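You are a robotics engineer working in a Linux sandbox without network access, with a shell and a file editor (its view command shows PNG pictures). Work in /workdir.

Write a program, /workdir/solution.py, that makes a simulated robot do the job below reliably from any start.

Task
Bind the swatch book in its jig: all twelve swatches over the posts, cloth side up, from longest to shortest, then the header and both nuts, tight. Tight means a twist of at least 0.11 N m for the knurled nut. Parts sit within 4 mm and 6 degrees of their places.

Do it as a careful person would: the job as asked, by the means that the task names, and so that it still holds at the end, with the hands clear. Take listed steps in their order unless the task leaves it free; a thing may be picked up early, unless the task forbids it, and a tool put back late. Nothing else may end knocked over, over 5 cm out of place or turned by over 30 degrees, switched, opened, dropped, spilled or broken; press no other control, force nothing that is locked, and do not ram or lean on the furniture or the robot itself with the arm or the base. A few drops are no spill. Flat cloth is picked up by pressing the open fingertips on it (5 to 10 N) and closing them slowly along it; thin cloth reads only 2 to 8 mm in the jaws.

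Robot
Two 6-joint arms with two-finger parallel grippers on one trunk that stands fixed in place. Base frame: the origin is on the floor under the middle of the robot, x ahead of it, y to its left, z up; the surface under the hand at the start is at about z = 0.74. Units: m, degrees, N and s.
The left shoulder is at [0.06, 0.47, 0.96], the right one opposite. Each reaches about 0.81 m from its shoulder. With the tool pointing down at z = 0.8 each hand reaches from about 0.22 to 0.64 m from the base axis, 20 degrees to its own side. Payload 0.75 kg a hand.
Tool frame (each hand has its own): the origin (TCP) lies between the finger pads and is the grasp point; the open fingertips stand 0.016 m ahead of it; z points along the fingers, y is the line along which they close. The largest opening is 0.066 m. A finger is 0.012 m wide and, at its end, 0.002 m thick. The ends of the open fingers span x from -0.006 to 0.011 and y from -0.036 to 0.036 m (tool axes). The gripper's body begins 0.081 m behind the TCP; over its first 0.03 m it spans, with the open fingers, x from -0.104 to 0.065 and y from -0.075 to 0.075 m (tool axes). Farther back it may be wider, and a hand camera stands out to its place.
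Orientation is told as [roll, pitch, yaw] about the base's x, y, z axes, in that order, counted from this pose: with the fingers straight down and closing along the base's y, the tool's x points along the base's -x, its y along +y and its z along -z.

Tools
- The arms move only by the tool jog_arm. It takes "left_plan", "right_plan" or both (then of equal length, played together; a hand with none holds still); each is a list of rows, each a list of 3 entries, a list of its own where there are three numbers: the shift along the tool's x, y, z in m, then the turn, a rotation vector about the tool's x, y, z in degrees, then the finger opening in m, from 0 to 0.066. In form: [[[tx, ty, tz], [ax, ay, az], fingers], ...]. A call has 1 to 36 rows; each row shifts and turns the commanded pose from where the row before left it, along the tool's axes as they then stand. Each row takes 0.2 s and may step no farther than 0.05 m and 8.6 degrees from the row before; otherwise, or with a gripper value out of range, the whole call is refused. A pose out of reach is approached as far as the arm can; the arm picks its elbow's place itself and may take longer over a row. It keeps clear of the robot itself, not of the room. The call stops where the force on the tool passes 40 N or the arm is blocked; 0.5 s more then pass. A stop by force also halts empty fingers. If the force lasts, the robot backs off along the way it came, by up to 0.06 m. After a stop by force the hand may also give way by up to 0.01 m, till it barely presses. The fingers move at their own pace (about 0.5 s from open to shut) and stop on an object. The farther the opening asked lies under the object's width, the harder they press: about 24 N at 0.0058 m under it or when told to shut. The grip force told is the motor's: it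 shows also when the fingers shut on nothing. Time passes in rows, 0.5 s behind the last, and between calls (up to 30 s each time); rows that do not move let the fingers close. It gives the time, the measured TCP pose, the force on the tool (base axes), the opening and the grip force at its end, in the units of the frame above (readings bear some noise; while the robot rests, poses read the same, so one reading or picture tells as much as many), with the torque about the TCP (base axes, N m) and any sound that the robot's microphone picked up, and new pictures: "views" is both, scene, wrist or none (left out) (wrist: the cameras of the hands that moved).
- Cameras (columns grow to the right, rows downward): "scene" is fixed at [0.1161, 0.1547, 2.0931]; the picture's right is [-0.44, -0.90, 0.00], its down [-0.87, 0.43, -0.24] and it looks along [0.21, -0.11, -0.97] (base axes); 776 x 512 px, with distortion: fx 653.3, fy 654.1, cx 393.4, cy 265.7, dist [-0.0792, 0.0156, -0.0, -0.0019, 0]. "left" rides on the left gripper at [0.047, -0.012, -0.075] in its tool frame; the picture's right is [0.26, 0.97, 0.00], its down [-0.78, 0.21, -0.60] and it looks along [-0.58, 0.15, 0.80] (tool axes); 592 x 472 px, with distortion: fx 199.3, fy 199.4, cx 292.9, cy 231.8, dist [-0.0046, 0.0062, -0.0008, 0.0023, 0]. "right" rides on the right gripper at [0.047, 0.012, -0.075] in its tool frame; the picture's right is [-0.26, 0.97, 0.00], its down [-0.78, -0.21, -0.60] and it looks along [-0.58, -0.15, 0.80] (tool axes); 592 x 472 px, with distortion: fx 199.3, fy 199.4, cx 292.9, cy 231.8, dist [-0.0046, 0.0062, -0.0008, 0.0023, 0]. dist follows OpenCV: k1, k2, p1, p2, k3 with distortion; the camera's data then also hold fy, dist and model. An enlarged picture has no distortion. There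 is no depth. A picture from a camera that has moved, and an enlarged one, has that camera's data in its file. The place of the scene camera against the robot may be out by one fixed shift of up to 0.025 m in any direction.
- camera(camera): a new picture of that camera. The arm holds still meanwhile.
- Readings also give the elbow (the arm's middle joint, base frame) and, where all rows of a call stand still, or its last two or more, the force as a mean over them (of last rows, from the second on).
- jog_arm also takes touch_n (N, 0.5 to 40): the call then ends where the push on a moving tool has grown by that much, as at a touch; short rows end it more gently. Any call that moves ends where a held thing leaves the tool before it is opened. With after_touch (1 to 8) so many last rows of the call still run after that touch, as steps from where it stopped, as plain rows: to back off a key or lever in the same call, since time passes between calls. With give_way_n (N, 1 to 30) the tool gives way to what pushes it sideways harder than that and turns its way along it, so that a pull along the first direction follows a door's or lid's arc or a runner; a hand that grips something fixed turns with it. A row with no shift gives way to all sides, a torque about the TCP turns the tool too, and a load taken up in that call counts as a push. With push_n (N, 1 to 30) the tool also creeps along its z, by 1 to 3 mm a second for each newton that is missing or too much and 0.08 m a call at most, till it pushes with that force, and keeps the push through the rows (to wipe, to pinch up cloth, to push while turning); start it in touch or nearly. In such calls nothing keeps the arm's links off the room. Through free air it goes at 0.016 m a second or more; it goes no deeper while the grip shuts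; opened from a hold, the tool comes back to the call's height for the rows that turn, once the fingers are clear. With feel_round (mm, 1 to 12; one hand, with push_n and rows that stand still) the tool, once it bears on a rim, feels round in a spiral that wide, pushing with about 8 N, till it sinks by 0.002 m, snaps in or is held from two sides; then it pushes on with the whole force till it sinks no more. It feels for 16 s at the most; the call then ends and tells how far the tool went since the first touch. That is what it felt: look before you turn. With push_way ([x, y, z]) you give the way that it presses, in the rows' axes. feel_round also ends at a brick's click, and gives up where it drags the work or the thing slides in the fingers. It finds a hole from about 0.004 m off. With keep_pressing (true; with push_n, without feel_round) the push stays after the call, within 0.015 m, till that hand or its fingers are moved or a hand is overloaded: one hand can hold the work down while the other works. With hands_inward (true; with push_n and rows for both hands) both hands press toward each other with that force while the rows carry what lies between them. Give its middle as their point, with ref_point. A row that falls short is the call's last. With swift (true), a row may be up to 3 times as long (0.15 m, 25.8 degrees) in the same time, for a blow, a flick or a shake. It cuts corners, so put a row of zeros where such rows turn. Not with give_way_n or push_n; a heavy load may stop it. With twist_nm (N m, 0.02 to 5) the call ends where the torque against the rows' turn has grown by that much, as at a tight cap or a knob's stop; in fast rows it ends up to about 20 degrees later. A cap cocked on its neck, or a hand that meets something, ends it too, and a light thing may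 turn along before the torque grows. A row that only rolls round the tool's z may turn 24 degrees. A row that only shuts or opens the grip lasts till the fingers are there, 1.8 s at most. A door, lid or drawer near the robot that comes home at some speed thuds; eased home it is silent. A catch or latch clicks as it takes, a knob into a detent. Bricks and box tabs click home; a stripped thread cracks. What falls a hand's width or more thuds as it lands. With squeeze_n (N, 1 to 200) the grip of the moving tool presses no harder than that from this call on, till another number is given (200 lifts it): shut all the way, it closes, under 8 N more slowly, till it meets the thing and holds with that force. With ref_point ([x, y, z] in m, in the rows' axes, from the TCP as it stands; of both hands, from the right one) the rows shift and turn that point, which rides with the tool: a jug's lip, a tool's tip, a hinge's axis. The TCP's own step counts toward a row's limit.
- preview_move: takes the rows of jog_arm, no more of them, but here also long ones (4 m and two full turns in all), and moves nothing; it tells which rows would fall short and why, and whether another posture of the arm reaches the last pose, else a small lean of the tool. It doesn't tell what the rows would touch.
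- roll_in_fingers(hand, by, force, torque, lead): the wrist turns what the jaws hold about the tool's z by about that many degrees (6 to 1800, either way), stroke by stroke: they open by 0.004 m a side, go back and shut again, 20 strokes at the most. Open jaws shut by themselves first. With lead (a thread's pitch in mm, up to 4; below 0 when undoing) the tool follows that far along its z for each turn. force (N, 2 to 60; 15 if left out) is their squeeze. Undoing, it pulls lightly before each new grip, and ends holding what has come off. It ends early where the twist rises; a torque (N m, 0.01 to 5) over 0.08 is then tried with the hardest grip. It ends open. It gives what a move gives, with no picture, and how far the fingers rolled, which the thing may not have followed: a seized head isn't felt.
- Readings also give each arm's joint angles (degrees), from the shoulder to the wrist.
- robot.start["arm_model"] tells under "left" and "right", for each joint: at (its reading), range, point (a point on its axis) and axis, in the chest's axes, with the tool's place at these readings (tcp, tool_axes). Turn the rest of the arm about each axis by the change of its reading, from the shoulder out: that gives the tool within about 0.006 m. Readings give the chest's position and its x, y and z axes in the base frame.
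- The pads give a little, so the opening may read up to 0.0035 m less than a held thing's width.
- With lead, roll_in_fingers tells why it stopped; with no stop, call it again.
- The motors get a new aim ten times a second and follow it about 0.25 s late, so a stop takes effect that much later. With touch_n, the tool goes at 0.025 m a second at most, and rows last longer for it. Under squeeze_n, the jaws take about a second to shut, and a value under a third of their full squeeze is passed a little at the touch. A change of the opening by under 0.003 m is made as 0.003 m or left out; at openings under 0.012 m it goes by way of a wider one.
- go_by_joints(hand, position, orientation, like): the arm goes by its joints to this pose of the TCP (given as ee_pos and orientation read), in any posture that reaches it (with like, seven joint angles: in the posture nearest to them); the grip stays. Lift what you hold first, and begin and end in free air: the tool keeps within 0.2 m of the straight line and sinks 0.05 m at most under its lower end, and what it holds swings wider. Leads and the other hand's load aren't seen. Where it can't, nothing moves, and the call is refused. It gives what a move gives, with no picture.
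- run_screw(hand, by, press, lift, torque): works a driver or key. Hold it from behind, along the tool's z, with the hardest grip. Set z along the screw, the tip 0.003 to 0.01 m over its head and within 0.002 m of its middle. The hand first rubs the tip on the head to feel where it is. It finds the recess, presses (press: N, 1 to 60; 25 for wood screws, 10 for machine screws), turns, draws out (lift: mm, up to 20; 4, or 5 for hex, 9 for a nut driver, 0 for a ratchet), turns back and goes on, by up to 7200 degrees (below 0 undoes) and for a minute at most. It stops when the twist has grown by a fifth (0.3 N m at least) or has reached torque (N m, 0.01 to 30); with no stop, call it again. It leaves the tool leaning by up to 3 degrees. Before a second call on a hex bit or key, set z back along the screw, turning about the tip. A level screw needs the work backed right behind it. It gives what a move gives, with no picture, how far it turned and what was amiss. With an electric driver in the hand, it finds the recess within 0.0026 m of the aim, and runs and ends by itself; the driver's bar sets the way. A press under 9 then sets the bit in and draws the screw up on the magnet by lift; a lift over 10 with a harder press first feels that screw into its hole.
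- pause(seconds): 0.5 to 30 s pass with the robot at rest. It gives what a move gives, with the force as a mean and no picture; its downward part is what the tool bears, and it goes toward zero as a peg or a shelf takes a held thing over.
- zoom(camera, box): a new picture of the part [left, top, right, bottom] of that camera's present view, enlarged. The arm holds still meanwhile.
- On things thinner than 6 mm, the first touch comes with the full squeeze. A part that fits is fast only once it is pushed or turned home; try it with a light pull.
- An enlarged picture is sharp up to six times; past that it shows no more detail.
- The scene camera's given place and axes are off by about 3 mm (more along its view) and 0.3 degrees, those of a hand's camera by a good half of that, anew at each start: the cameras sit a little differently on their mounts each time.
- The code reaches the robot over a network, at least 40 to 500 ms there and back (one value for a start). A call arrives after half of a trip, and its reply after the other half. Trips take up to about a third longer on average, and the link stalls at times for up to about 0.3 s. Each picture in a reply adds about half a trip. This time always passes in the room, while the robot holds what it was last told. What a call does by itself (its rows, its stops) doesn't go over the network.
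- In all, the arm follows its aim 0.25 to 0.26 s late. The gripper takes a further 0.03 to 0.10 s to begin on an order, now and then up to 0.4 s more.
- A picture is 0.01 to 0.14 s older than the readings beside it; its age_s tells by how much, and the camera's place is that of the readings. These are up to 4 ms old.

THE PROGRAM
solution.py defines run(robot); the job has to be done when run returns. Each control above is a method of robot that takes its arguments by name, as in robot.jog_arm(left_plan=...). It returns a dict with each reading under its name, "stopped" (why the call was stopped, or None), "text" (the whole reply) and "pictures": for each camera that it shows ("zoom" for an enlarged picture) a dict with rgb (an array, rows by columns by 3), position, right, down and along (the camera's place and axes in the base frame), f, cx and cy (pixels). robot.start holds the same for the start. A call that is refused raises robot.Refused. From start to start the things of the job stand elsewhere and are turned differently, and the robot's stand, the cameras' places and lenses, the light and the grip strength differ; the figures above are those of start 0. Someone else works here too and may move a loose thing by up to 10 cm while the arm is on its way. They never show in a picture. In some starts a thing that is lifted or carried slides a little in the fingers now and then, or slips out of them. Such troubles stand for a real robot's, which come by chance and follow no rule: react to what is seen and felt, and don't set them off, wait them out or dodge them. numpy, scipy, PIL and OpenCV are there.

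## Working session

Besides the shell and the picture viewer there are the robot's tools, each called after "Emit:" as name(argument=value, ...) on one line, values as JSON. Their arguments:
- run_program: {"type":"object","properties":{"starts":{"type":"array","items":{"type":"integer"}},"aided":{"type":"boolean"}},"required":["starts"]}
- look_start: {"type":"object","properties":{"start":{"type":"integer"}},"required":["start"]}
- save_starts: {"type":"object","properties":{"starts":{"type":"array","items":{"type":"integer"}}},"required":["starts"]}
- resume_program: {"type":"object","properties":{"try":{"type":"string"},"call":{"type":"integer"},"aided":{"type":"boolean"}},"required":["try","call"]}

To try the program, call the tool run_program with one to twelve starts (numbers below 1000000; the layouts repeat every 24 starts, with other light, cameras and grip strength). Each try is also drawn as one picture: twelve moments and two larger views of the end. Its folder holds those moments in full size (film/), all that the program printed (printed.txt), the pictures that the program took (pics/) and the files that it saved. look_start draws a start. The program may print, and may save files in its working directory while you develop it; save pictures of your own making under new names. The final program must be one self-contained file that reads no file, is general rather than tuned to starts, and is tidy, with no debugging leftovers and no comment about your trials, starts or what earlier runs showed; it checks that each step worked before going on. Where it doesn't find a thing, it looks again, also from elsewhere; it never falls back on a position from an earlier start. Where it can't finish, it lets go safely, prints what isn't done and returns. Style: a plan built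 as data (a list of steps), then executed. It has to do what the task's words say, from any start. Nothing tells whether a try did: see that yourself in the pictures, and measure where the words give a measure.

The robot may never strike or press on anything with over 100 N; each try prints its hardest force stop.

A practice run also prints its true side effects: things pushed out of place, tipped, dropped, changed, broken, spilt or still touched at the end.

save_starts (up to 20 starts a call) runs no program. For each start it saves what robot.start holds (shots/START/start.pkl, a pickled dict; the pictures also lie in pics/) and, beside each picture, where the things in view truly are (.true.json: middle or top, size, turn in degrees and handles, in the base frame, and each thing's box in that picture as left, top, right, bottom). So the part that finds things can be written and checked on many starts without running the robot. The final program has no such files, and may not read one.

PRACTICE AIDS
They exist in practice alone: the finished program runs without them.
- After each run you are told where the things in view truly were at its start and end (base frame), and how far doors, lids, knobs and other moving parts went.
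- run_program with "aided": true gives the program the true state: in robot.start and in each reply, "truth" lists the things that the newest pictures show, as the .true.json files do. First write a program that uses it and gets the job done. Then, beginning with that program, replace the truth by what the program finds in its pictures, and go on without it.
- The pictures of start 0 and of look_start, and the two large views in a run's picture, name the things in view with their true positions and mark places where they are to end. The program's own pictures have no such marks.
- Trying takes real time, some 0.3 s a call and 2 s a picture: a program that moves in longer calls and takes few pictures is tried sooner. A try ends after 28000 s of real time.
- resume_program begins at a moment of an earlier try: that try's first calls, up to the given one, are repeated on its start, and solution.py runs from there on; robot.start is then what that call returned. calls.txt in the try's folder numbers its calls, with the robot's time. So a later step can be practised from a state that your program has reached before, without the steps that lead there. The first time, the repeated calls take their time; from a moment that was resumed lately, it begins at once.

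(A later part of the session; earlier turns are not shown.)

```bash
cd /workdir; cat src/a_geometry.py src/b_view.py
```

```text
"""Binds the swatch book: twelve swatches over the posts, longest first, then header and nuts.

Lengths are in metres and angles in radians, except where the robot's interface asks for degrees.
A pose is a 4 x 4 matrix. A flat part's frame lies on its top face midway between its holes, with
x toward the holed end; a nut's frame lies on its top; a hand's frame lies between its fingertips.
"""
from contextlib import suppress
from dataclasses import dataclass, replace

import cv2
import numpy as np
from scipy import ndimage
from scipy.optimize import least_squares, linprog
from scipy.spatial.transform import Rotation

DEG = np.pi / 180
UP = np.array([0.0, 0.0, 1.0])
TABLE = 0.74
RIBS = 0.754

WIDTH = 0.058                 # of swatches and header
HEAD = 0.012                  # from the holes to the end of the part
HOLE_Y = 0.020
SWATCH_LENGTHS = [0.172 - 0.010 * i for i in range(12)]
SWATCH_THICK, SWATCH_HOLE = 0.005, 0.00365
HEADER_LENGTH, HEADER_THICK, HEADER_HOLE, BEVEL = 0.042, 0.010, 0.004, 0.0005
NUT_RADIUS, NUT_CROWN, NUT_FOOT, NUT_HEIGHT = 0.0083, 0.007, 0.0077, 0.016
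BACK_TOP, BACK_LENGTH, BACK_WIDTH = 0.755, 0.188, 0.072
POSTS_AHEAD = 0.076           # of the middle of the book's back
POST_TOP, POST_RADIUS, POST_CROWN, THREAD_LENGTH = 0.833, 0.003, 0.002, 0.010
TIP_ABOVE_HEADER, PITCH = 0.0096, 0.001
OPEN = 0.066


class Trouble(Exception):
    """A step did not work out."""


class Stopped(Trouble):
    """A move ended early."""


# ---------------------------------------------------------------- poses

inv = np.linalg.inv


def unit(v):
    v = np.asarray(v, float)
    return v / np.maximum(np.linalg.norm(v, axis=-1, keepdims=True), 1e-12)


def turn(rotvec):
    return cv2.Rodrigues(np.array(rotvec, float))[0]


def turn_of(R):
    return Rotation.from_matrix(R[:3, :3]).as_rotvec()


def frame(R=None, p=(0, 0, 0)):
    T = np.eye(4)
    T[:3, 3] = p
    if R is not None:
        T[:3, :3] = R
    return T


def shift(x=0.0, y=0.0, z=0.0):
    return frame(None, (x, y, z))


def level(x, y, z, yaw=0.0):
    return frame(turn((0, 0, yaw)), (x, y, z))


def apply(T, points):
    return np.asarray(points, float) @ T[:3, :3].T + T[:3, 3]


def nudge(T, d):
    return T @ frame(turn(d[3:6]), d[:3])


def gap(A, B):
    """Shift and turn from pose A to pose B, in A's axes."""
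    D = inv(A) @ B
    return np.r_[D[:3, 3], turn_of(D)]


def heading(T):
    return np.arctan2(-T[..., 0, 1], T[..., 1, 1])


def tilt(T):
    return np.arccos(np.clip(T[2, 2], -1, 1))


def levelled(T):
    return level(*T[:3, 3], heading(T))


def raised(T, z):
    return shift(z=max(z - T[2, 3], 0)) @ T


def wrap(angle):
    return (angle + np.pi) % (2 * np.pi) - np.pi


DOWN = np.diag([-1.0, 1.0, -1.0])


def pointing(lean, yaw=0.0):
    """Hand turn: fingers down, then pointed forward by lean, then turned about the vertical."""
    return frame(turn((0, 0, yaw)) @ turn((0, -lean, 0)) @ DOWN)


# ---------------------------------------------------------------- pictures and model fitting

class View:
    """A picture with its camera."""

    def __init__(self, picture):
        self.img = picture["rgb"].astype(np.float32)
        self.height, self.width = self.img.shape[:2]
        self.focal = np.array([picture["f"], picture.get("fy", picture["f"])])
        self.centre = np.array([picture["cx"], picture["cy"]])
        self.dist = np.array(picture.get("dist", np.zeros(5)), float)
        axes = np.array([picture["right"], picture["down"], picture["along"]]).T
        self.T = frame(Rotation.from_matrix(axes).as_matrix(), picture["position"])
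        self.covered = np.zeros((self.height, self.width), np.uint8)

    def pixels(self, local):
        depth = np.maximum(local[..., 2], 1e-3)
        x, y = local[..., 0] / depth, local[..., 1] / depth
        k1, k2, p1, p2, k3 = self.dist
        r = np.minimum(x * x + y * y, 5)
        g = 1 + k1 * r + k2 * r * r + k3 * r ** 3
        bent = [x * g + 2 * p1 * x * y + p2 * (r + 2 * x * x), y * g + p1 * (r + 2 * y * y) + 2 * p2 * x * y]
        return np.stack(bent, -1) * self.focal + self.centre

    def project(self, points, T=np.eye(4)):
        return self.pixels(apply(inv(self.T) @ T, points))

    def scale(self, point):
        """Pixels to the metre at a point."""
        return self.focal[0] / max(apply(inv(self.T), point)[2], 1e-3)

    def shows(self, uv, margin=2):
        u, v = uv[..., 0], uv[..., 1]
        inside = (u > margin) & (u < self.width - 1 - margin) & (v > margin) & (v < self.height - 1 - margin)
        rows, cols = np.clip(v, 0, self.height - 1).astype(int), np.clip(u, 0, self.width - 1).astype(int)
        return inside & (self.covered[rows, cols] == 0)

    def sample(self, uv):
        grid = np.asarray(uv, np.float32).reshape(len(uv), -1, 2)
        values = cv2.remap(self.img, grid[..., 0], grid[..., 1], cv2.INTER_LINEAR, borderMode=cv2.BORDER_REPLICATE)
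        return values.reshape(np.shape(uv)[:-1] + (3,))

    def cover(self, points, T=np.eye(4), margin=0.0):
        """Marks the outline of a convex body as hiding what is behind it."""
        hull = cv2.convexHull(np.clip(self.project(points, T), -9000, 9000).round().astype(np.int32))
        cv2.fillConvexPoly(self.covered, hull, 1)
        if margin >= 1:
            cv2.polylines(self.covered, [hull], True, 1, int(2 * margin))

    def patch(self, T, xs, ys):
        """The picture on a grid in a pose's xy plane, where it is seen, and the grid's points."""
        grid = np.stack(list(np.meshgrid(xs, ys, indexing="ij")) + [np.zeros((len(xs), len(ys)))], -1)
        local = apply(inv(self.T) @ T, grid)
        uv = self.pixels(local)
        return self.sample(uv), self.shows(uv) & (local[..., 2] > 0.02), apply(T, grid)

    def colour(self, T, xs, ys):
        values, seen, _ = self.patch(T, xs, ys)
        return np.median(values[seen], axis=0) if seen.sum() >= 3 else None


def whiteness(rgb):
    return rgb.min(-1)


def brightness(rgb):
    return rgb.mean(-1)


def darkness(rgb):
    return -rgb.mean(-1)


def any_colour(rgb):
    return rgb


def likeness(colour, shade=1.0):
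    """A channel that is highest for this colour, also where it is dimmed down to that share."""
    def channel(rgb):
        light = np.clip(rgb @ colour / (colour @ colour + 1), shade, 1)[..., None] if shade < 1 else 1
        return -np.linalg.norm(rgb - light * colour, axis=-1) / np.sqrt(3)
    return any_colour if colour is None else channel


def line(a, b, outward, count):
    """Edge samples, one to a row: place, tangent, outward direction."""
    a, b = np.array(a, float), np.array(b, float)
    along = (np.arange(count)[:, None] + 0.5) / count
    return np.c_[a + along * (b - a), np.tile(unit(b - a), (count, 1)), np.tile(outward, (count, 1))]


def arc(centre, radius, count, outward=1, start=0.0, span=2 * np.pi):
    angle = start + (np.arange(count) + 0.5) * span / count
    ray = np.c_[np.cos(angle), np.sin(angle), np.zeros(count)]
    return np.c_[np.array(centre) + radius * ray, np.cross(UP, ray), outward * ray]


def project_edges(view, edges, local):
    """Place, tangent and outward normal of each edge sample in the picture."""
    uv = view.pixels(apply(local, edges[:, :3]))
    along = unit(view.pixels(apply(local, edges[:, :3] + 1e-4 * edges[:, 3:6])) - uv)
    normal = np.c_[-along[:, 1], along[:, 0]]
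    outward = view.pixels(apply(local, edges[:, :3] + 1e-4 * edges[:, 6:9])) - uv
    return uv, along, normal * np.where((outward * normal).sum(1) < 0, -1, 1)[:, None]


def find_edges(view, edges, local, reach, channel):
    """Looks across each edge sample for a fall of the channel (for any step, if it has colours)."""
    uv, along, normal = project_edges(view, edges, local)
    steps = np.arange(-reach - 2, reach + 2.01, 0.5)
    across = uv[:, None] + steps[None, :, None] * normal[:, None]
    profile = channel(sum(view.sample(across + k * along[:, None]) for k in (-1.5, 0, 1.5)) / 3)
    fall = profile[:, :-2] - profile[:, 2:]
    fall = (fall[:, :-2] + 2 * fall[:, 1:-1] + fall[:, 2:]) / 4
    if fall.ndim == 3:
        fall = np.linalg.norm(fall, axis=2) / np.sqrt(3)
    steps = steps[2:-2]
    peak = np.argmax((fall * np.exp(-0.5 * (steps / reach) ** 2))[:, 1:-1], axis=1) + 1
    a, b, c = (fall[np.arange(len(peak)), peak + k] for k in (-1, 0, 1))
    offset = steps[peak] + 0.5 * np.clip(0.5 * (a - c) / np.minimum(a - 2 * b + c, -1e-6), -1, 1)
    found = uv + offset[:, None] * normal
    seen = view.shows(uv) & view.shows(found)
    return found, normal, seen, np.clip((b - 1.5) / 5, 0, 1)


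def peaks(score, least, apart, most=400):
    score = np.float32(score)
    found = np.argwhere((score == cv2.dilate(score, np.ones((2 * apart + 1,) * 2))) & (score > least))
    return found[np.argsort(-score[tuple(found.T)])][:most]


def align(view, groups, start, reach):
    """The pose, moved across the line of sight to the two places where its edges best meet those of the picture."""
    local = inv(view.T) @ start
    shrink = min(1 / (0.0005 * view.scale(start[:3, 3])), 1.0)
    small = cv2.resize(view.img, None, fx=shrink, fy=shrink, interpolation=cv2.INTER_AREA)
    half = int(reach * view.scale(start[:3, 3]) * shrink) + 1
    offsets = np.mgrid[-half:half + 1, -half:half + 1][::-1]
    score = -0.15 * (offsets ** 2).sum(0) / half ** 2
    for edges, channel, _ in groups(start):
        values = np.float32(channel(small)).reshape(small.shape[:2] + (-1,))
        slopes = np.stack([ndimage.gaussian_filter(values, (1, 1, 0), order=order) for order in ((0, 1, 0), (1, 0, 0))], -1)
        slopes = np.pad(slopes, [(half, half)] * 2 + [(0, 0)] * 2)
        uv, normals = project_edges(view, edges, local)[::2]
        for (u, v), normal in zip(((uv + 0.5) * shrink).astype(int)[view.shows(uv)], normals[view.shows(uv)]):
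            fall = -slopes[v:v + 2 * half + 1, u:u + 2 * half + 1] @ normal
            fall = fall[..., 0] if fall.shape[2] == 1 else np.linalg.norm(fall, axis=2) / np.sqrt(3)
            score += cv2.dilate(np.tanh(fall / 3), np.ones((3, 3))) / len(edges)
    best = (peaks(cv2.GaussianBlur(score, (0, 0), 1), -1, 3, 2)[:, ::-1] - half) / shrink
    return [view.T @ shift(*(offset / view.focal * local[2, 3])) @ local for offset in best]


@dataclass
class Fit:
    T: np.ndarray
    seen: np.ndarray          # for each group of edges, the share that the picture shows
    support: np.ndarray       # and the share of those that lie on an edge of the picture


def merit(fit):
    """The share of a model's edges in view that were found."""
    return fit.support @ fit.seen / max(fit.seen.sum(), 0.8)


def fit_pose(view, groups, start, doubt, search, prior=None):
    """Moves a model till its edges lie on those of the picture.

    groups(pose) lists (edges, channel, roughness); doubt is that of the prior pose along and about
    its axes; search is how far from the start the edges are looked for. As blur moves an edge
    toward its dark side, each group may also swell or shrink a little.
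    """
    to_camera = inv(view.T)
    local = to_camera @ start
    anchor = local if prior is None else to_camera @ prior
    scale = view.scale(start[:3, 3])
    member = np.vstack([np.tile(row, (len(e), 1)) for row, (e, _, _) in zip(np.eye(len(groups(start))), groups(start))])
    swell = np.zeros(member.shape[1])
    firmness = 1 / np.r_[doubt, swell + 0.4] ** 2
    for reach in np.geomspace(max(search * scale, 3.0), max(2.0, 0.0005 * scale), 5):
        sets = groups(view.T @ local)
        points = np.vstack([e[:, :3] for e, _, _ in sets])
        parts = [find_edges(view, e, local, reach, channel) for e, channel, _ in sets]
        found, normal, seen, clear = (np.concatenate(column) for column in zip(*parts))
        noise = member @ [np.hypot(0.4, rough * scale) for _, _, rough in sets]

        def misses(pose):
            return ((view.pixels(apply(pose, points)) - found) * normal).sum(1) + member @ swell
        slope = np.c_[np.array([(misses(nudge(local, 1e-5 * d)) - misses(local)) / 1e-5 for d in np.eye(6)]).T, member]
        for _ in range(4):
            miss = misses(local)
            trust = seen * clear / (1 + (miss / np.hypot(reach / 4, noise)) ** 2) ** 2 / noise ** 2
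            weight = slope.T @ (trust[:, None] * slope) + np.diag(firmness)
            step = -np.linalg.solve(weight, slope.T @ (trust * miss) + firmness * np.r_[gap(anchor, local), swell])
            local, swell = nudge(local, step[:6]), swell + step[6:]
    good = seen & (clear > 0.3) & (abs(misses(local)) < 2 * noise + 0.3)
    return Fit(view.T @ local, seen @ member / member.sum(0), good @ member / np.maximum(seen @ member, 1))
```

```bash
cd /workdir; cat src/c_arm.py src/d_parts.py
```

```text
# ---------------------------------------------------------------- an arm

JOINTS = [0, 1, 3, 4, 5, 6]
FINGERTIPS = shift(0.0025, 0, 0.016)          # in the frame of the robot's TCP
TIP_HALF = 0.0049
STRAIGHT, STRETCH = 0.606, 0.594              # from shoulder to wrist: the most there is, and the most in use
LEAST_BEND = 11 * DEG                         # of the wrist, which cannot be moved through straight
CALIBRATION_DOUBT = np.r_[np.array([0.7, 1, 1, 3, 3, 3]) * DEG,      # joint offsets
                          [0.02, 0.02, 0.01], [0.4 * DEG] * 3,       # base
                          [0.001, 0.001, 0.002], [0.2 * DEG] * 3,    # hand
                          [1.5 * DEG] * 5]                           # sag for each metre of lever
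MOUNT_DOUBT = [0.002] * 3 + [0.25 * DEG] * 3
# A joint sticks till its command is this far ahead, going the negative or the positive way.
LEAD = np.array([[-0.12, -0.3, -0.9, -0.25, -0.35, -0.2], [0.12, -0.3, 0.0, 0.2, 0.25, 0.1]]) * DEG
LEAD_DOUBT = np.array([0.08, 0.35, 0.25, 0.12, 0.15, 0.1]) * DEG
LIFT_LEAD = 3.6 * DEG                         # more for the shoulder going up, for each metre of lever
JITTER = np.array([0.0008] * 3 + [0.12 * DEG] * 3)                   # with which a command is carried out


def finger_edges(opening):
    edges = []
    for side in (-1, 1):
        near, far = np.array([TIP_HALF, side * opening / 2, 0]), np.array([-TIP_HALF, side * opening / 2, 0])
        inner, outer = np.array([-0.38, side * 0.11, -1]), np.array([0.19, side * 0.47, -1])
        back = near + (0, side * 0.00247, 0)
        edges += [line(near + 0.15 * (far - near), near + 0.85 * (far - near), (0, -side, 0), 10),
                  line(far + 0.002 * inner, far + 0.02 * inner, (0, -side, 0), 12),
                  line(back + 0.002 * outer, back + 0.02 * outer, (1, 0, 0), 12)]
    return np.vstack(edges)


def finger_corners(opening, side):
    y = opening / 2
    corners = [(TIP_HALF, y, 0), (-TIP_HALF, y, 0), (TIP_HALF, y + 0.0025, 0),
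               (-0.028, y + 0.0066, -0.06), (0.0163, y + 0.031, -0.06), (0.027, y + 0.0066, -0.06)]
    return np.array(corners) * (1, side, 1)


def ahead_of_trunk(T):
    """How much nearer to the robot's trunk a hand at the height of the table could come."""
    forward, reversed_by = T[..., 0, 2], np.maximum(T[..., 0, 0], 0)
    return T[..., 0, 3] - 0.241 - 0.018 * T[..., 0, 1] ** 2 - forward * (0.095 + 0.2 * (forward > 0) * reversed_by)


class Arm:
    """One arm: where its fingertips truly are, and how to get them somewhere in spite of friction."""

    def __init__(self, robot, name):
        self.robot, self.name = robot, name
        self.side = 1 if name == "left" else -1
        model, chest = robot.start["arm_model"][name], np.array(robot.start["chest position"])
        self.zero = np.array(model["at"])[JOINTS] * DEG
        self.limits = np.array(model["range"])[JOINTS] * DEG
        self.points = np.array(model["point"])[JOINTS] + chest
        self.axes = unit(np.array(model["axis"])[JOINTS])
        self.home = frame(Rotation.from_matrix(np.array(model["tool_axes"]).T).as_matrix(), model["tcp"] + chest)
        self.wrist = apply(inv(self.home @ FINGERTIPS), self.points[4])
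        self.errors = np.zeros(len(CALIBRATION_DOUBT))
        self.lens = View(robot.start["pictures"][name])
        self.told_mount = inv(self.home @ FINGERTIPS) @ self.lens.T
        self.mount = self.told_mount
        self.opening = OPEN
        self.held = self.load = None          # the part in the fingers, and its pose in the hand's frame
        self.taken_at = self.taken_from = None          # the hand's pose and the part's, as it took that part
        self.read(robot.start)
        self.command, self.in_step = self.tcp, False          # after a stop, the command is only roughly known
        self.way = np.zeros(6)
        self.lead, self.lead_doubt = LEAD.ravel().copy(), np.diag(np.tile(LEAD_DOUBT, 2) ** 2)

    # ---- kinematics

    def chain(self, q):
        """The TCP as the motors would tell it, and its Jacobian."""
        R, p, axes, points = np.eye(3), np.zeros(3), [], []
        for axis, point, angle in zip(self.axes, self.points, q - self.zero):
            axes.append(R @ axis)
            points.append(R @ point + p)
            R = R @ turn(axis * angle)
            p = points[-1] - R @ point
        T = frame(R, p) @ self.home
        return T, np.c_[np.cross(axes, T[:3, 3] - points), axes].T

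    def hand(self, q, errors=None):
        """The true pose of the fingertips at these joint readings."""
        e = self.errors if errors is None else errors
        lever = self.chain(q)[1][2]
        sag = [0, e[18] * lever[1] + e[19] * lever[2], e[20] * lever[2], e[21] * lever[3], e[22] * lever[4], 0]
        base = nudge(shift(*self.points[1]), e[6:12]) @ shift(*-self.points[1])
        return nudge(base @ self.chain(q + e[:6] + sag)[0] @ FINGERTIPS, e[12:18])

    def joints_for_tcp(self, T, q):
        for _ in range(30):
            here, J = self.chain(q)
            miss = np.r_[T[:3, 3] - here[:3, 3], turn_of(T @ inv(here))]
            if abs(miss).max() < 2e-6:
                return q
            step = np.linalg.solve(J.T @ J + 1e-7 * np.eye(6), J.T @ miss)
            q = q + step * min(1.0, 0.3 / abs(step).max())
        raise Trouble("a pose is out of reach")

    def joints_for(self, T, q):
        for _ in range(3):
            q = self.joints_for_tcp(T @ inv(self.hand(q)) @ self.chain(q)[0], q)
        return q

    def outstretch(self, T):
        """The line from the shoulder to the wrist for a pose of the hand."""
        return T[..., :3, :3] @ self.wrist + T[..., :3, 3] - self.points[1] - self.errors[6:9]

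    def slopes(self, T):
        """How steeply the upper arm rises, and how far the wrist is bent, for a pose of the hand."""
        span = self.outstretch(T)
        length = np.linalg.norm(span, axis=-1)
        rise, fold = np.arcsin(span[..., 2] / length), np.arccos(np.minimum(length / STRAIGHT, 1))
        forearm = unit(span * (1, 1, 0)) * np.cos(rise - fold)[..., None] + UP * np.sin(rise - fold)[..., None]
        bend = np.arccos(np.clip((forearm * T[..., :3, 2]).sum(-1), -1, 1))
        return rise + fold, np.where(T[..., 2, 2] < forearm[..., 2] + 0.3 * bend, bend, 0)

    @property
    def lowest_slope(self):
        return self.slopes(self.hand(np.array([35 * DEG, self.limits[1, 1], 40 * DEG, 0, 25 * DEG, 0])))[0]

    def azimuth(self, T):
        """The direction from the shoulder to a place."""
        return np.arctan2(T[..., 1, 3] - self.points[1, 1], T[..., 0, 3] - self.points[1, 0])

    def allowed(self, q):
        margin = np.array([3, 0, 22, 3, 3, 4]) * DEG
        return bool(np.all((q > self.limits[:, 0] + margin) & (q < self.limits[:, 1] - margin)) and q[4] > 4 * DEG)

    def posture(self, T):
        """Joint readings that put the hand there, elbow up; None if there are none."""
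        span = self.outstretch(T)
        if np.linalg.norm(span) > STRETCH or np.hypot(*span[:2]) < 0.15:
            return None
        azimuth = np.arctan2(span[1], span[0])
        q = np.array([-self.side * azimuth, 20 * DEG, 90 * DEG, 0, 60 * DEG, -self.side * wrap(azimuth - heading(T))])
        try:
            q = self.joints_for(T, q)
        except Trouble:
            return None
        q[5] = wrap(q[5])
        told = self.chain(q)[0] @ FINGERTIPS
        return q if self.allowed(q) and (told[2, 3] > TABLE + 0.1 or ahead_of_trunk(told) > 0.004) else None

    def pulled_in(self, T, spare=0.002, bend=LEAST_BEND):
        """The pose, drawn toward the shoulder as far as the reach demands, and turned down to keep the wrist bent."""
        for _ in range(8):
            span = self.outstretch(T)
            excess = np.hypot(*span[:2]) - np.sqrt((STRETCH - spare) ** 2 - span[2] ** 2)
            T = shift(*(-max(excess, 0) * unit(span[:2]))) @ T
            lack = bend - self.slopes(T)[1]
            if lack < 0.2 * DEG:
                break
            T = frame(turn(0.7 * lack * unit(np.cross(UP, span))) @ T[:3, :3], T[:3, 3])
        return T

    # ---- readings

    def read(self, reply):
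        self.reply = reply
        R = Rotation.from_euler("xyz", reply[self.name + "_orientation"], degrees=True).as_matrix() @ DOWN
        self.tcp = frame(R, reply[self.name + "_ee_pos"])
        self.width = reply[self.name + "_gripper_width"]
        q = np.array(reply[self.name + "_joint angles"])[JOINTS] * DEG
        here, J = self.chain(q)
        weigh = np.diag([1e4] * 3 + [1e3] * 3) ** 2
        miss = np.r_[self.tcp[:3, 3] - here[:3, 3], turn_of(self.tcp @ inv(here))]
        self.q = q + np.linalg.solve(J.T @ weigh @ J + 1e6 * np.eye(6), J.T @ weigh @ miss)

    @property
    def pose(self):
        return self.hand(self.q) @ inv(self.chain(self.q)[0]) @ self.tcp

    def look(self, points=None, T=np.eye(4)):
        """A picture from the hand's camera; enlarged around the points, if any are given."""
        if points is None:
            view = View(self.robot.camera(camera=self.name)["pictures"][self.name])
        else:
            self.lens.T = self.pose @ self.mount
            view = enlarged(self.robot, self.name, self.lens, apply(T, points))
        told = view.T @ inv(self.told_mount) @ inv(FINGERTIPS)
        view.hand = self.hand(self.q) @ inv(self.chain(self.q)[0]) @ told
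        view.T = view.hand @ self.mount
        for side in (-1, 1):
            view.cover(finger_corners(self.width, side), view.hand, margin=2 + view.focal[0] / 200)
        return view

    # ---- motion

    def swing_to(self, q):
        """A free move by the joints, which also makes the commanded pose known."""
        goal = self.chain(q + self.lead_at(q, np.zeros(6))[0])[0]
        angles = Rotation.from_matrix(goal[:3, :3] @ DOWN).as_euler("xyz", degrees=True)
        self.read(self.robot.go_by_joints(hand=self.name, position=goal[:3, 3].tolist(), orientation=angles.tolist(),
                                          like=np.insert(q / DEG, 2, 0).tolist()))
        self.command, self.in_step, self.way = goal, True, np.zeros(6)

    def leg(self, A, B, q, step):
        """Joint readings, a row apart, that take the hand from A to B with the wrist on a straight line."""
        start, end = apply(A, self.wrist), apply(B, self.wrist)
        yaw = wrap(heading(B) - heading(A))
        bend = min(self.slopes(A)[1], self.slopes(B)[1], 22 * DEG) - 2 * DEG
        for spin in (yaw, yaw - np.sign(yaw) * 2 * np.pi):
            rest = turn_of(inv(A) @ level(0, 0, 0, -spin) @ B)
            count = int(np.ceil(max(np.linalg.norm(B[:3, 3] - A[:3, 3]) / step, np.linalg.norm(end - start) / step,
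                                    np.hypot(spin, np.linalg.norm(rest)) / min(8 * DEG, step * 6), 1)))
            path = [q]
            for t in np.arange(1, count + 1) / count:
                R = turn((0, 0, t * spin)) @ A[:3, :3] @ turn(t * rest)
                T = frame(R, start + t * (end - start) - R @ self.wrist)
                path.append(self.joints_for(T if self.slopes(T)[1] > bend else self.pulled_in(T, bend=bend), path[-1]))
            if self.allowed(path[-1]) and max(abs(p[5]) for p in path) < self.limits[5, 1]:
                return path[1:]
        raise Trouble("the joints do not allow a move")

    def move(self, *poses, step=0.03, free=True, **options):
        """Takes the hand through the poses; free says that nothing should hold it back."""
        path, last = [], self.pose
        for T in poses:
            path += self.leg(last, T, path[-1] if path else self.q, step)
            last = T
        self.follow(path, free, **options)

    def lead_at(self, q, way):
        """How far the command has to be ahead of the joints, and how that rests on what was learnt."""
        share = np.c_[np.diag(1 - way), np.diag(1 + way)] / 2
        lead = share @ self.lead
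        lead[1] += share[1, 1] * LIFT_LEAD * self.chain(q)[1][2, 1]
        return lead, share

    def follow(self, path, free=True, **options):
        """Plays joint readings as rows, each led by the lag that friction and sag will cause."""
        stuck_at, before, way, aims = self.q, self.q, np.zeros(6), []
        for q in path:
            moving = abs(q - stuck_at) > 0.04 * DEG
            way, stuck_at = np.where(moving, np.sign(q - stuck_at), way), np.where(moving, q, stuck_at)
            aims.append(np.minimum(q + self.lead_at(q, way)[0], self.limits[:, 1] - 0.2 * DEG))
        self.play([self.chain(q)[0] for q in aims], **options)
        self.way = np.where(way == 0, self.way, way)
        if free and self.in_step:
            self.learn(aims[-1] - self.q, way, self.q - before, len(path) > 1)

    def learn(self, lag, way, travel, surely_moved):
        """Updates the leads from the joints that slid, or that should have and did not."""
        drift = np.tile(LEAD_DOUBT, 2) * (0.12 + 0.6 * abs(travel[1:5]).max())
        self.lead_doubt += np.diag(drift ** 2)
        expected, share = self.lead_at(self.q, way)
        surprise = lag - expected
        telling = (way != 0) & (surely_moved | (way * travel > 0.05 * DEG) | (way * surprise > 0))
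        spread = inv(self.chain(self.q)[1]) * JITTER
        noise = (spread @ spread.T + np.diag(LEAD_DOUBT / 4) ** 2)[np.ix_(telling, telling)]
        share = share[telling]
        gain = self.lead_doubt @ share.T @ inv(share @ self.lead_doubt @ share.T + noise)
        self.lead += gain @ surprise[telling]
        self.lead_doubt -= gain @ share @ self.lead_doubt

    def play(self, commands, **options):
        rows, aims = [], [self.command]
        for T in commands:
            d = gap(aims[-1], T)
            count = int(max(np.linalg.norm(d[:3]) / 0.048, np.linalg.norm(d[3:]) / (8.4 * DEG))) + 1
            for k in range(count):
                d = gap(aims[-1], T) / (count - k)
                rows.append([d[:3].tolist(), (d[3:] / DEG).tolist(), self.opening])
                aims.append(nudge(aims[-1], d))
        for first in range(0, len(rows), 36):
            self.read(self.robot.jog_arm(**{self.name + "_plan": rows[first:first + 36]}, **options))
            self.command = aims[min(first + 36, len(rows))]
            if self.reply["stopped"] or "out of reach" in self.reply["text"]:
                self.command, self.in_step = self.chain(self.q + self.lead_at(self.q, np.zeros(6))[0])[0], False
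                raise Stopped(self.reply["stopped"] or "a pose is out of reach")

    def grip(self, opening):
        self.opening = opening
        self.play([self.command])

    def creep(self, T, point=(0, 0, 0), free=True, stir=0.0):
        """A short move that brings a point riding with the hand to where it is at this pose, and stirs it there.

        The hand rather leans a little than turn back a stiff joint, which would land less exactly.
        """
        weigh = 1 / np.array([0.0002, 0.0002, 0.0005, 1.0 * DEG, 1.0 * DEG, 0.2 * DEG])
        ease = np.array([5, 1, 1, 5, 5, 5]) * DEG
< truncated lines 285-376 >
...ont, back, left and right edge of a level rectangle."""
    edges = []
    for name, a, b, outward in (("f", (front, -half), (front, half), (1, 0, 0)), ("b", (back, -half), (back, half), (-1, 0, 0)),
                                ("l", (back, half), (front, half), (0, 1, 0)), ("r", (back, -half), (front, -half), (0, -1, 0))):
        if name in sides:
            a, b = np.r_[a, z], np.r_[b, z]
            inset, count = 0.002 * unit(b - a), int(np.clip(np.linalg.norm(b - a) / 0.003, 6, 30))
            edges.append(line(a + inset, b - inset, outward, count))
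    return np.vstack(edges)


def hole_rims(radius):
    return np.vstack([arc((0, y, 0), radius, 12, outward=-1) for y in (-HOLE_Y, HOLE_Y)])


def eye_in(view, T):
    return apply(inv(T), view.T[:3, 3])


def cloth_colour(view, T):
    return view.colour(T, np.linspace(-0.044, -0.018, 9), np.linspace(-0.022, 0.022, 15))


def swatch_edges(view, part, T):
    """Its holes, the outline of its head, and the sides, the tail and the front edge of its cloth."""
    cloth, tail = likeness(cloth_colour(view, T)), HEAD - part.length
    groups = [(hole_rims(SWATCH_HOLE), whiteness, 0.0001), (box_outline(HEAD, -HEAD, WIDTH / 2, "flr"), whiteness, 0.0001)]
    groups += [(box_outline(-HEAD, tail, WIDTH / 2, sides), cloth, rough) for sides, rough in (("lr", 0.0003), ("b", 0.001), ("f", 0.0002))]
    return lambda pose: groups


def header_edges(view, part, T):
    """Its holes, the far edges of its top, and the upper and lower edges of the sides in view."""
    colour, box = view.colour(T, np.linspace(-0.008, 0.009, 7), np.linspace(-0.013, 0.013, 9)), (HEAD, HEAD - part.length, WIDTH / 2)
    x, y, _ = eye_in(view, T)
    near = [name for name, facing in zip("fblr", (x > box[0], x < box[1], y > box[2], y < -box[2])) if facing]
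    groups = [(hole_rims(HEADER_HOLE), likeness(colour), 0.0001), (box_outline(*box, set("fblr") - set(near)), likeness(colour), 0.0001)]
    if near:
        groups += [(box_outline(*box, near), brightness, 0.0001), (box_outline(*box, near, BEVEL - part.thick), likeness(colour, 0.2), 0.0005)]
    return lambda pose: groups


def cylinder_sides(eye, centre, radius, top, bottom, count):
    """The two lines along which an upright cylinder turns away from the eye."""
    to_eye = eye[:2] - centre
    middle, half = np.arctan2(to_eye[1], to_eye[0]), np.arccos(min(radius / np.linalg.norm(to_eye), 1))
    rays = [np.array([np.cos(middle + s * half), np.sin(middle + s * half), 0]) for s in (-1, 1)]
    return np.vstack([line(np.r_[centre, top] + radius * r, np.r_[centre, bottom] + radius * r, r, count) for r in rays]), middle, half


def nut_edges(view, part, T):
    """The rim of its top, and its sides with the rim of its foot; of a face that is turned away only the near part."""
    def groups(pose):
        eye = eye_in(view, pose)
        sides, middle, half = cylinder_sides(eye, np.zeros(2), NUT_RADIUS, -0.003, -NUT_HEIGHT + 0.003, 7)

        def rim(z, radius, count, faced):
            reach = np.pi if faced else 0.6 * half
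            return arc((0, 0, z), radius, count, start=middle - reach, span=2 * reach)
        top = rim(0, NUT_RADIUS if eye[2] > 0.5 else NUT_CROWN, 24, eye[2] > 0.005)
        foot = rim(-NUT_HEIGHT, NUT_FOOT, 14, eye[2] < -NUT_HEIGHT - 0.005)
        return [(top, any_colour, 0.0001), (np.vstack([sides, foot]), any_colour, 0.0002)]
    return groups


def tip_edges(view):
    def groups(pose):
        sides, middle, _ = cylinder_sides(eye_in(view, pose), np.zeros(2), POST_RADIUS - 0.0001, -0.0015, -0.008, 10)
        return [(arc((0, 0, 0), POST_CROWN, 10, start=middle + np.pi - 1.3, span=2.6), any_colour, 0.00005), (sides, any_colour, 0.0001),
                (arc((0, 0, 0), POST_CROWN, 8, start=middle - 1.3, span=2.6), any_colour, 0.0001)]
    return groups


def edges_of(view, part, T):
    return {"swatch": swatch_edges, "header": header_edges, "nut": nut_edges}[part.kind](view, part, T)


def fit_part(view, part, start, doubt, search, prior=None):
    return fit_pose(view, edges_of(view, part, start), start, doubt, search, prior)


def locate(view, part, expected, doubt, reach):
    """Fits a part that may be as far as reach from where it is expected."""
    starts = [expected] + align(view, edges_of(view, part, expected), expected, reach)
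    return max((fit_part(view, part, start, doubt, 0.0015, expected) for start in starts), key=merit)


def best_pose(view, part, guesses, reach):
    """Tries pairs of a pose and its doubt till one fits clearly; gives the best fit's pose, None if none will do."""
    fits = []
    for T, doubt in guesses:
        fits.append(locate(view, part, T, doubt, reach))
        note("    fit", part.name, "%.2f" % merit(fits[-1]), dshow(gap(T, fits[-1].T)), fits[-1].seen.round(2), fits[-1].support.round(2))
        if merit(fits[-1]) > CLEARLY:
            break
    best = max(fits, key=merit)
    return best.T if merit(best) > LEAST_MERIT[part.kind] else None


def convincing(fit, least=0.6):
    """Whether the first two groups of edges, which tell what the thing is, were both found."""
    return bool(np.all(fit.seen[:2] > 0.35) and np.all(fit.support[:2] > least))


def fit_tip(view, header, y):
    """The place of the tip of the post that stands out of this hole of the header; None if it does not show."""
    middle = levelled(header) @ shift(0, y, TIP_ABOVE_HEADER)
    away = unit((middle[:3, 3] - view.T[:3, 3]) * (1, 1, 0))
    fits = [fit_pose(view, tip_edges(view), shift(*(along * away + aside * np.cross(UP, away))) @ middle,
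                     [0.001, 0.001, 0.0002, 1e-4, 1e-4, 1e-4], 0.0005, middle)
            for along in (-0.001, 0, 0.001) for aside in (-0.0005, 0.0005)]
    best = max(fits, key=merit)
    note("  tip", mm(gap(middle, best.T)[:3]), best.seen.round(2), best.support.round(2))
    return best.T[:3, 3] if merit(best) > 0.72 and np.linalg.norm(gap(middle, best.T)[:2]) < 0.0025 else None


def sight_post(view, tip, reach):
    """How far to the left and up a post appears from this tip, found by its thread; None if it does not show."""
    grain, eye = 0.0001, eye_in(view, tip)
    upright = tip @ frame(turn((0, 90 * DEG, 0)))
    downs, lefts = np.arange(-0.002, 0.025, grain), np.arange(-0.006 - reach, 0.006 + reach, grain)
    values, seen, _ = view.patch(upright, downs, lefts)
    grey = values.mean(2)

    def along_post(img, top, bottom):
        rows = (downs > top) & (downs < bottom)
        return (img * seen)[rows].sum(0) / np.maximum(seen[rows].sum(0), 20)

    def beside(profile, offset):
        return [ndimage.shift(profile, side * offset / grain, order=1) for side in (-1, 1)]
    ripple = ndimage.uniform_filter1d(grey, 10, axis=1)
    ripple = abs(ndimage.gaussian_filter1d(ripple, 1.5, axis=0) - ndimage.uniform_filter1d(ripple, 10, axis=0))
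    ripple = ndimage.uniform_filter1d(along_post(np.tanh(ripple / 4), 0.004, 0.01), 45)
    edge = np.linalg.norm(ndimage.gaussian_filter(values, (8, 1.2, 0), order=(0, 1, 0)), axis=2)
    edge = along_post(np.tanh(edge / 6), 0.003, 0.025)
    radius = POST_RADIUS * np.hypot(*eye[:2]) / abs(eye[0]) - 0.00005
    score = np.sqrt(np.prod(beside(edge, radius), axis=0)) + ripple - np.mean(beside(ripple, 0.0052), axis=0)
    column = np.argmax(score * (abs(lefts) < reach))
    middle = abs(lefts - lefts[column]) < 0.0018
    shade = ndimage.uniform_filter1d(values[:, middle].mean(1), 20, axis=0)
    rough = ndimage.uniform_filter1d(abs(ndimage.gaussian_filter(grey, (1.2, 3), order=(1, 0)))[:, middle].mean(1), 20)
    step = np.linalg.norm(np.roll(shade, 10, axis=0) - np.roll(shade, -10, axis=0), axis=1) / np.sqrt(3)
    fall = (step + 4 * np.roll(rough, 8) - 12 * np.roll(rough, -14)) * ndimage.minimum_filter1d(seen[:, middle].all(1), 30)
    expected = THREAD_LENGTH + POST_RADIUS * eye[2] / np.hypot(*eye[:2])
    row = np.argmax(fall * (abs(downs - expected) < reach))
    note("   post score %.2f fall %.0f" % (score[column], fall[row]))
    return None if score[column] < 0.45 or fall[row] < 12 else (lefts[column], expected - downs[row])


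def fit_posts(view, posts, reach):
    """The pose of the posts' tips near the given one; None unless both show."""
    rows, sighted = list(np.diag(1 / np.array([0.002, 0.003, 0.001]))), [0, 0, 0]
    for y in (-HOLE_Y, HOLE_Y):
        tip = posts @ shift(y=y)
        found, eye = sight_post(view, tip, reach), eye_in(view, tip) + THREAD_LENGTH * UP
        if found is None:
            return None
        rows += [np.array([-eye[1] / eye[0], 1, 0]) / 0.0001, np.array([-eye[2] / eye[0], 0, 1]) / 0.0003]
        sighted += [found[0] / 0.0001, found[1] / 0.0003]
    offset, strain = np.linalg.lstsq(np.array(rows), sighted, rcond=None)[:2]
    return posts @ shift(*offset) if strain[0] < 40 else None


# ---------------------------------------------------------------- searching a level plane in a picture

CELL = 0.001


def doubt_of(depth, slope):
    """The doubt about a pose that a search has found."""
    return [0.03, 0.03, depth, slope, slope, 0.1]


def span(middle, half):
    return np.arange(middle - half, middle + half, CELL)


def find_heads(view, z, xs, ys):
    """Poses of white heads with two holes; which way each points is left open."""
    values, seen, points = view.patch(shift(z=z), xs, ys)
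    white = cv2.GaussianBlur(whiteness(values), (0, 0), 0.8)
    ring = np.min([np.roll(white, (round(6.2 * np.cos(a)), round(6.2 * np.sin(a))), (0, 1)) for a in np.arange(8) * np.pi / 4], axis=0)
    holes = peaks(cv2.GaussianBlur((ring - white) / (ring + 20) * seen * (ring > 70), (0, 0), 0.8), 0.08, 3)
    places, levels = points[tuple(holes.T)], ring[tuple(holes.T)]
    heads = []
    for i, j in np.argwhere(np.triu(abs(np.linalg.norm(places[:, None] - places, axis=2) - 2 * HOLE_Y) < 0.006)):
        across = places[i] - places[j]
        T = level(*(places[i] + places[j]) / 2, np.arctan2(-across[0], across[1]))
        between, shown, _ = view.patch(T, np.linspace(-0.008, 0.008, 9), np.linspace(-0.012, 0.012, 13))
        if shown.mean() > 0.6 and np.percentile(whiteness(between[shown]), 3) > 0.8 * min(levels[i], levels[j]):
            red, _, blue = np.median(between[shown], axis=0)
            if blue < 1.2 * red:
                heads.append(T)
    return heads


def cloth_length(view, T):
    """The length of a swatch with this head: as far as the first step in colour behind it."""
    xs = -np.arange(0.02, 0.19, CELL / 2)
    values = view.patch(T, xs, np.linspace(-0.025, 0.025, 26))[0]
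    values = ndimage.uniform_filter(values, (2, 5, 1))
    step = np.median(np.linalg.norm(values[6:] - values[:-6], axis=2), axis=1)
    first = np.argmax(step > 14 + 2 * np.median(step[:40]))
    return HEAD - xs[3 + first + np.argmax(step[first:first + 6])]


def find_swatches(view, z, xs, ys, doubt):
    """Pose and length of each swatch that lies cloth side up, the clearest first."""
    fits, found = [], []
    for head in find_heads(view, z, xs, ys):
        ways = [fit_part(view, Part("swatch", "", max(cloth_length(view, T), SWATCH_LENGTHS[-1]), SWATCH_THICK), T, doubt, 0.002)
                for T in (head, head @ level(0, 0, 0, np.pi))]
        fits.append(max(ways, key=lambda fit: fit.support[2] + 0.3 * fit.support[3]))
    for fit in sorted(fits, key=lambda fit: -fit.support.sum()):
        length = cloth_length(view, fit.T)
        new = all(np.linalg.norm(gap(fit.T, T)[:2]) > 0.02 for T, _ in found)
        if new and convincing(fit, 0.7) and fit.support[2] > 0.4 and length > 0.05:
            found.append((fit.T, length))
    return found


def rectangles(score, points, length, width, yaws, white=None):
    """For each yaw, how well a rectangle can stand out from a band around it, and the pose of its middle; the best first.

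    With a map of whiteness, the front end of the rectangle is the head of a swatch.
    """
    reach = int(np.hypot(length, width) / 2 / CELL) + 8
    x, y = np.mgrid[-reach:reach + 1, -reach:reach + 1] * CELL

    def mean(values, *regions):
        kernel = sum(sign * region / region.sum() for sign, region in zip((1, -1), regions))
        return cv2.filter2D(np.float32(values), -1, np.float32(kernel), borderType=cv2.BORDER_CONSTANT)
    found = []
    for yaw in yaws:
        ahead = x * np.cos(yaw) + y * np.sin(yaw)
        out = np.maximum(abs(ahead) - length / 2, abs(y * np.cos(yaw) - x * np.sin(yaw)) - width / 2)
        head = (out < 0) & (ahead > length / 2 - 2 * HEAD) & (white is not None)
        match = mean(score, (out < 0) & ~head, (out > 0) & (out < 0.006))
        if head.any():
            match = (2 * match + mean(white, head)) / 3
        at = np.unravel_index(np.argmax(match), match.shape)
        found.append((match[at], level(*points[at], yaw)))
    return sorted(found, key=lambda pair: -pair[0])


def navy(ratio):
    """How much a colour, given as its ratio to the table's, is that of the book's covers."""
    red, green, blue = np.moveaxis(ratio, -1, 0)
    tint = (blue - red) / (blue + red + 0.05)
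    return np.clip((tint - 0.08) / 0.1, 0, 1) * (tint < 0.5) * (green > 0.25) * (green < 1.2) * (green < 0.9 * blue) * (green > red)


def find_header(view, part, table, z, xs, ys, doubt):
    values, seen, points = view.patch(shift(z=z), xs, ys)
    match, T = rectangles(navy(values / table) * seen, points, part.length, WIDTH, np.arange(0, 180, 7.5) * DEG)[0]
    if match < 0.35:
        return None

    def lettering(pose):
        return np.percentile(view.patch(pose, span(-0.018, 0.006), span(0, 0.013))[0][..., 0], 90)
    T = max((T @ level(0, 0, 0, yaw) @ shift(*-part.middle()) for yaw in (0, np.pi)), key=lettering)
    fit = fit_part(view, part, T, doubt, 0.003)
    return fit.T if convincing(fit, 0.5) else None


def find_nuts(view, table, z, xs, ys, doubt, most):
    values, seen, points = view.patch(shift(z=z), xs, ys)
    red, green, blue = np.moveaxis(values / table, -1, 0)
    brass = np.maximum(np.clip(((green - blue) / (green + blue + 0.05) - 0.12) / 0.15, 0, 1) * (red > 0.7 * green) * (green > 0.7),
                       np.clip((green - 1.55) / 0.2, 0, 1)) * seen
    radius = np.hypot(*np.mgrid[-15:16, -15:16]) * CELL
    top, ring = radius < NUT_RADIUS - CELL, (radius > NUT_RADIUS + CELL) & (radius < 0.015)
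    score = cv2.filter2D(np.float32(brass), -1, np.float32(top / top.sum() - ring / ring.sum()))
    nuts, nut = [], Part("nut", "", 2 * NUT_RADIUS, NUT_HEIGHT)
    for at in peaks(score, 0.35, 8, 30):
        fit = fit_part(view, nut, level(*points[tuple(at)]), doubt[:3] + [1e-4] * 3, 0.002)
        inner, outer = (view.sample(view.project(arc((0, 0, 0), r, 24)[:, :3], fit.T)) for r in (0.005, 0.0105))
        contrast = np.percentile(np.linalg.norm(inner - outer, axis=1), 15) / np.linalg.norm(table)
        nuts.append((score[tuple(at)] + fit.support[0] + 2 * min(contrast, 0.3), fit.T))
    return [T for quality, T in sorted(nuts, key=lambda found: -found[0])[:most] if quality > 1.75]
```

```bash
cd /workdir; sed -n 280,330p src/c_arm.py; echo ------; sed -n 1,52p src/d_parts.py
```

```text
        The hand rather leans a little than turn back a stiff joint, which would land less exactly.
        """
        weigh = 1 / np.array([0.0002, 0.0002, 0.0005, 1.0 * DEG, 1.0 * DEG, 0.2 * DEG])
        ease = np.array([5, 1, 1, 5, 5, 5]) * DEG
        for _ in range(3):
            q = self.q
            for _ in range(2):
                here, (tcp, J) = self.hand(q) @ inv(self.hand(self.q)) @ self.pose, self.chain(q + self.errors[:6])
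                J[:3] += np.cross(J[3:].T, apply(inv(here @ inv(FINGERTIPS)), apply(here, point)) @ tcp[:3, :3].T).T
                miss = np.r_[apply(T, point) - apply(here, point), turn_of(T @ inv(here))]
                q = q + np.linalg.lstsq(np.r_[weigh[:, None] * J, np.diag(1 / ease)], np.r_[weigh * miss, (self.q - q) / ease], rcond=None)[0]
            slight = ((q - self.q) * self.way < 0) & (abs(q - self.q) < np.array([0, 0.2, 0.5, 0, 0, 0]) * DEG)
            ease = np.where(slight, 1e-6, ease)
        count = int(np.linalg.norm(apply(T, point) - apply(self.pose, point)) / 0.005) + 1
        path = [self.q + (q - self.q) * (k + 1) / count for k in range(count)]
        if stir:
            sway = np.linalg.pinv(J[:2] * (1, 0, 0, 0, 1, 0))
            path += [q + sway @ (np.cos(k * 0.8), np.sin(k * 0.8)) * stir * np.sin(np.pi * k / 24) for k in range(1, 25)]
        self.follow(path, free)

    def miss(self, T, point=(0, 0, 0)):
        return apply(self.pose, point) - apply(T, point)

    def settle(self, T, point=(0, 0, 0), across=0.001, height=0.002, tries=5):
        """Creeps till the point is at its place; tells whether it got there."""
        for attempt in range(tries + 1):
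            miss = self.miss(T, point)
            askew = abs(turn_of(self.pose @ inv(T))[2]) * HOLE_Y
            note("   settle", attempt, mm(miss), mm(askew))
            if np.hypot(*miss[:2]) + askew < across and abs(miss[2]) < height:
                return True
            if attempt < tries:
                self.creep(T, point)
        return False


def enlarged(robot, camera, whole, points):
    """An enlarged picture of the part of a camera's view that holds the points."""
    uv = whole.project(points)
    size = np.array([whole.width, whole.height], float)
    low, high = np.clip(uv.min(0), 0, size), np.clip(uv.max(0), 0, size)
    half = size / 2 * np.clip(((high - low) / size).max(), 1 / 6, 0.98)
    middle = np.clip((low + high) / 2, half, size - half)
    box = [int(v) for v in np.r_[middle - half, middle + half]]
    return View(robot.zoom(camera=camera, box=box)["pictures"]["zoom"])


------
# ---------------------------------------------------------------- the parts and how they look

CLEARLY, LEAST_MERIT = 0.85, {"swatch": 0.7, "header": 0.55, "nut": 0.7}


@dataclass(eq=False)
class Part:
    kind: str                 # "swatch", "header" or "nut"
    name: str
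    length: float
    thick: float
    post: float = 0.0         # a nut's place across the book
    T: np.ndarray = None      # where it was last seen, None if that is not known
    placed: bool = False
    tint: np.ndarray = None   # a swatch's colour against the table's
    missed_at: np.ndarray = None          # where a hand's camera has looked for it in vain
    to_go: float = 0.0        # how far a nut on its post has yet to run down, by the count of its turns

    def corners(self, grow=0.0):
        if self.kind == "nut":
            outline = arc((0, 0, 0), NUT_RADIUS + grow, 12)[:, :2]
        else:
            outline = [(x, y) for x in (HEAD + grow, HEAD - self.length - grow) for y in (-WIDTH / 2 - grow, WIDTH / 2 + grow)]
        return np.array([(x, y, z) for x, y in outline for z in (0, -self.thick)])

    def footprint(self):
        low, high = self.corners().min(0), self.corners().max(0)
        return np.array([(x, y, 0) for x in np.linspace(low[0], high[0], int(self.length / 0.008) + 2) for y in np.linspace(low[1], high[1], 7)])

    def middle(self):
        return np.array([0 if self.kind == "nut" else HEAD - self.length / 2, 0, 0])

    def toppled(self):
        return self.kind == "nut" and tilt(self.T) > 45 * DEG


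def pitched(angle):
    """A turn of a part's frame that lowers its tail."""
    return frame(turn((0, -angle, 0)))


def nut_at(T, lying, yaw=0.0):
    """The pose of a nut with the same middle as at T, turned by yaw: standing, or lying with its foot toward its heading."""
    middle = apply(T, (0, 0, -NUT_HEIGHT / 2))
    return level(*middle, heading(T) + yaw) @ pitched(90 * DEG * lying) @ shift(z=NUT_HEIGHT / 2)


def box_outline(front, back, half, sides="fblr", z=0.0):
    """The front, back, left and right edge of a level rectangle."""
    edges = []
    for name, a, b, outward in (("f", (front, -half), (front, half), (1, 0, 0)), ("b", (back, -half), (back, half), (-1, 0, 0)),
                                ("l", (back, half), (front, half), (0, 1, 0)), ("r", (back, -half), (front, -half), (0, -1, 0))):
```

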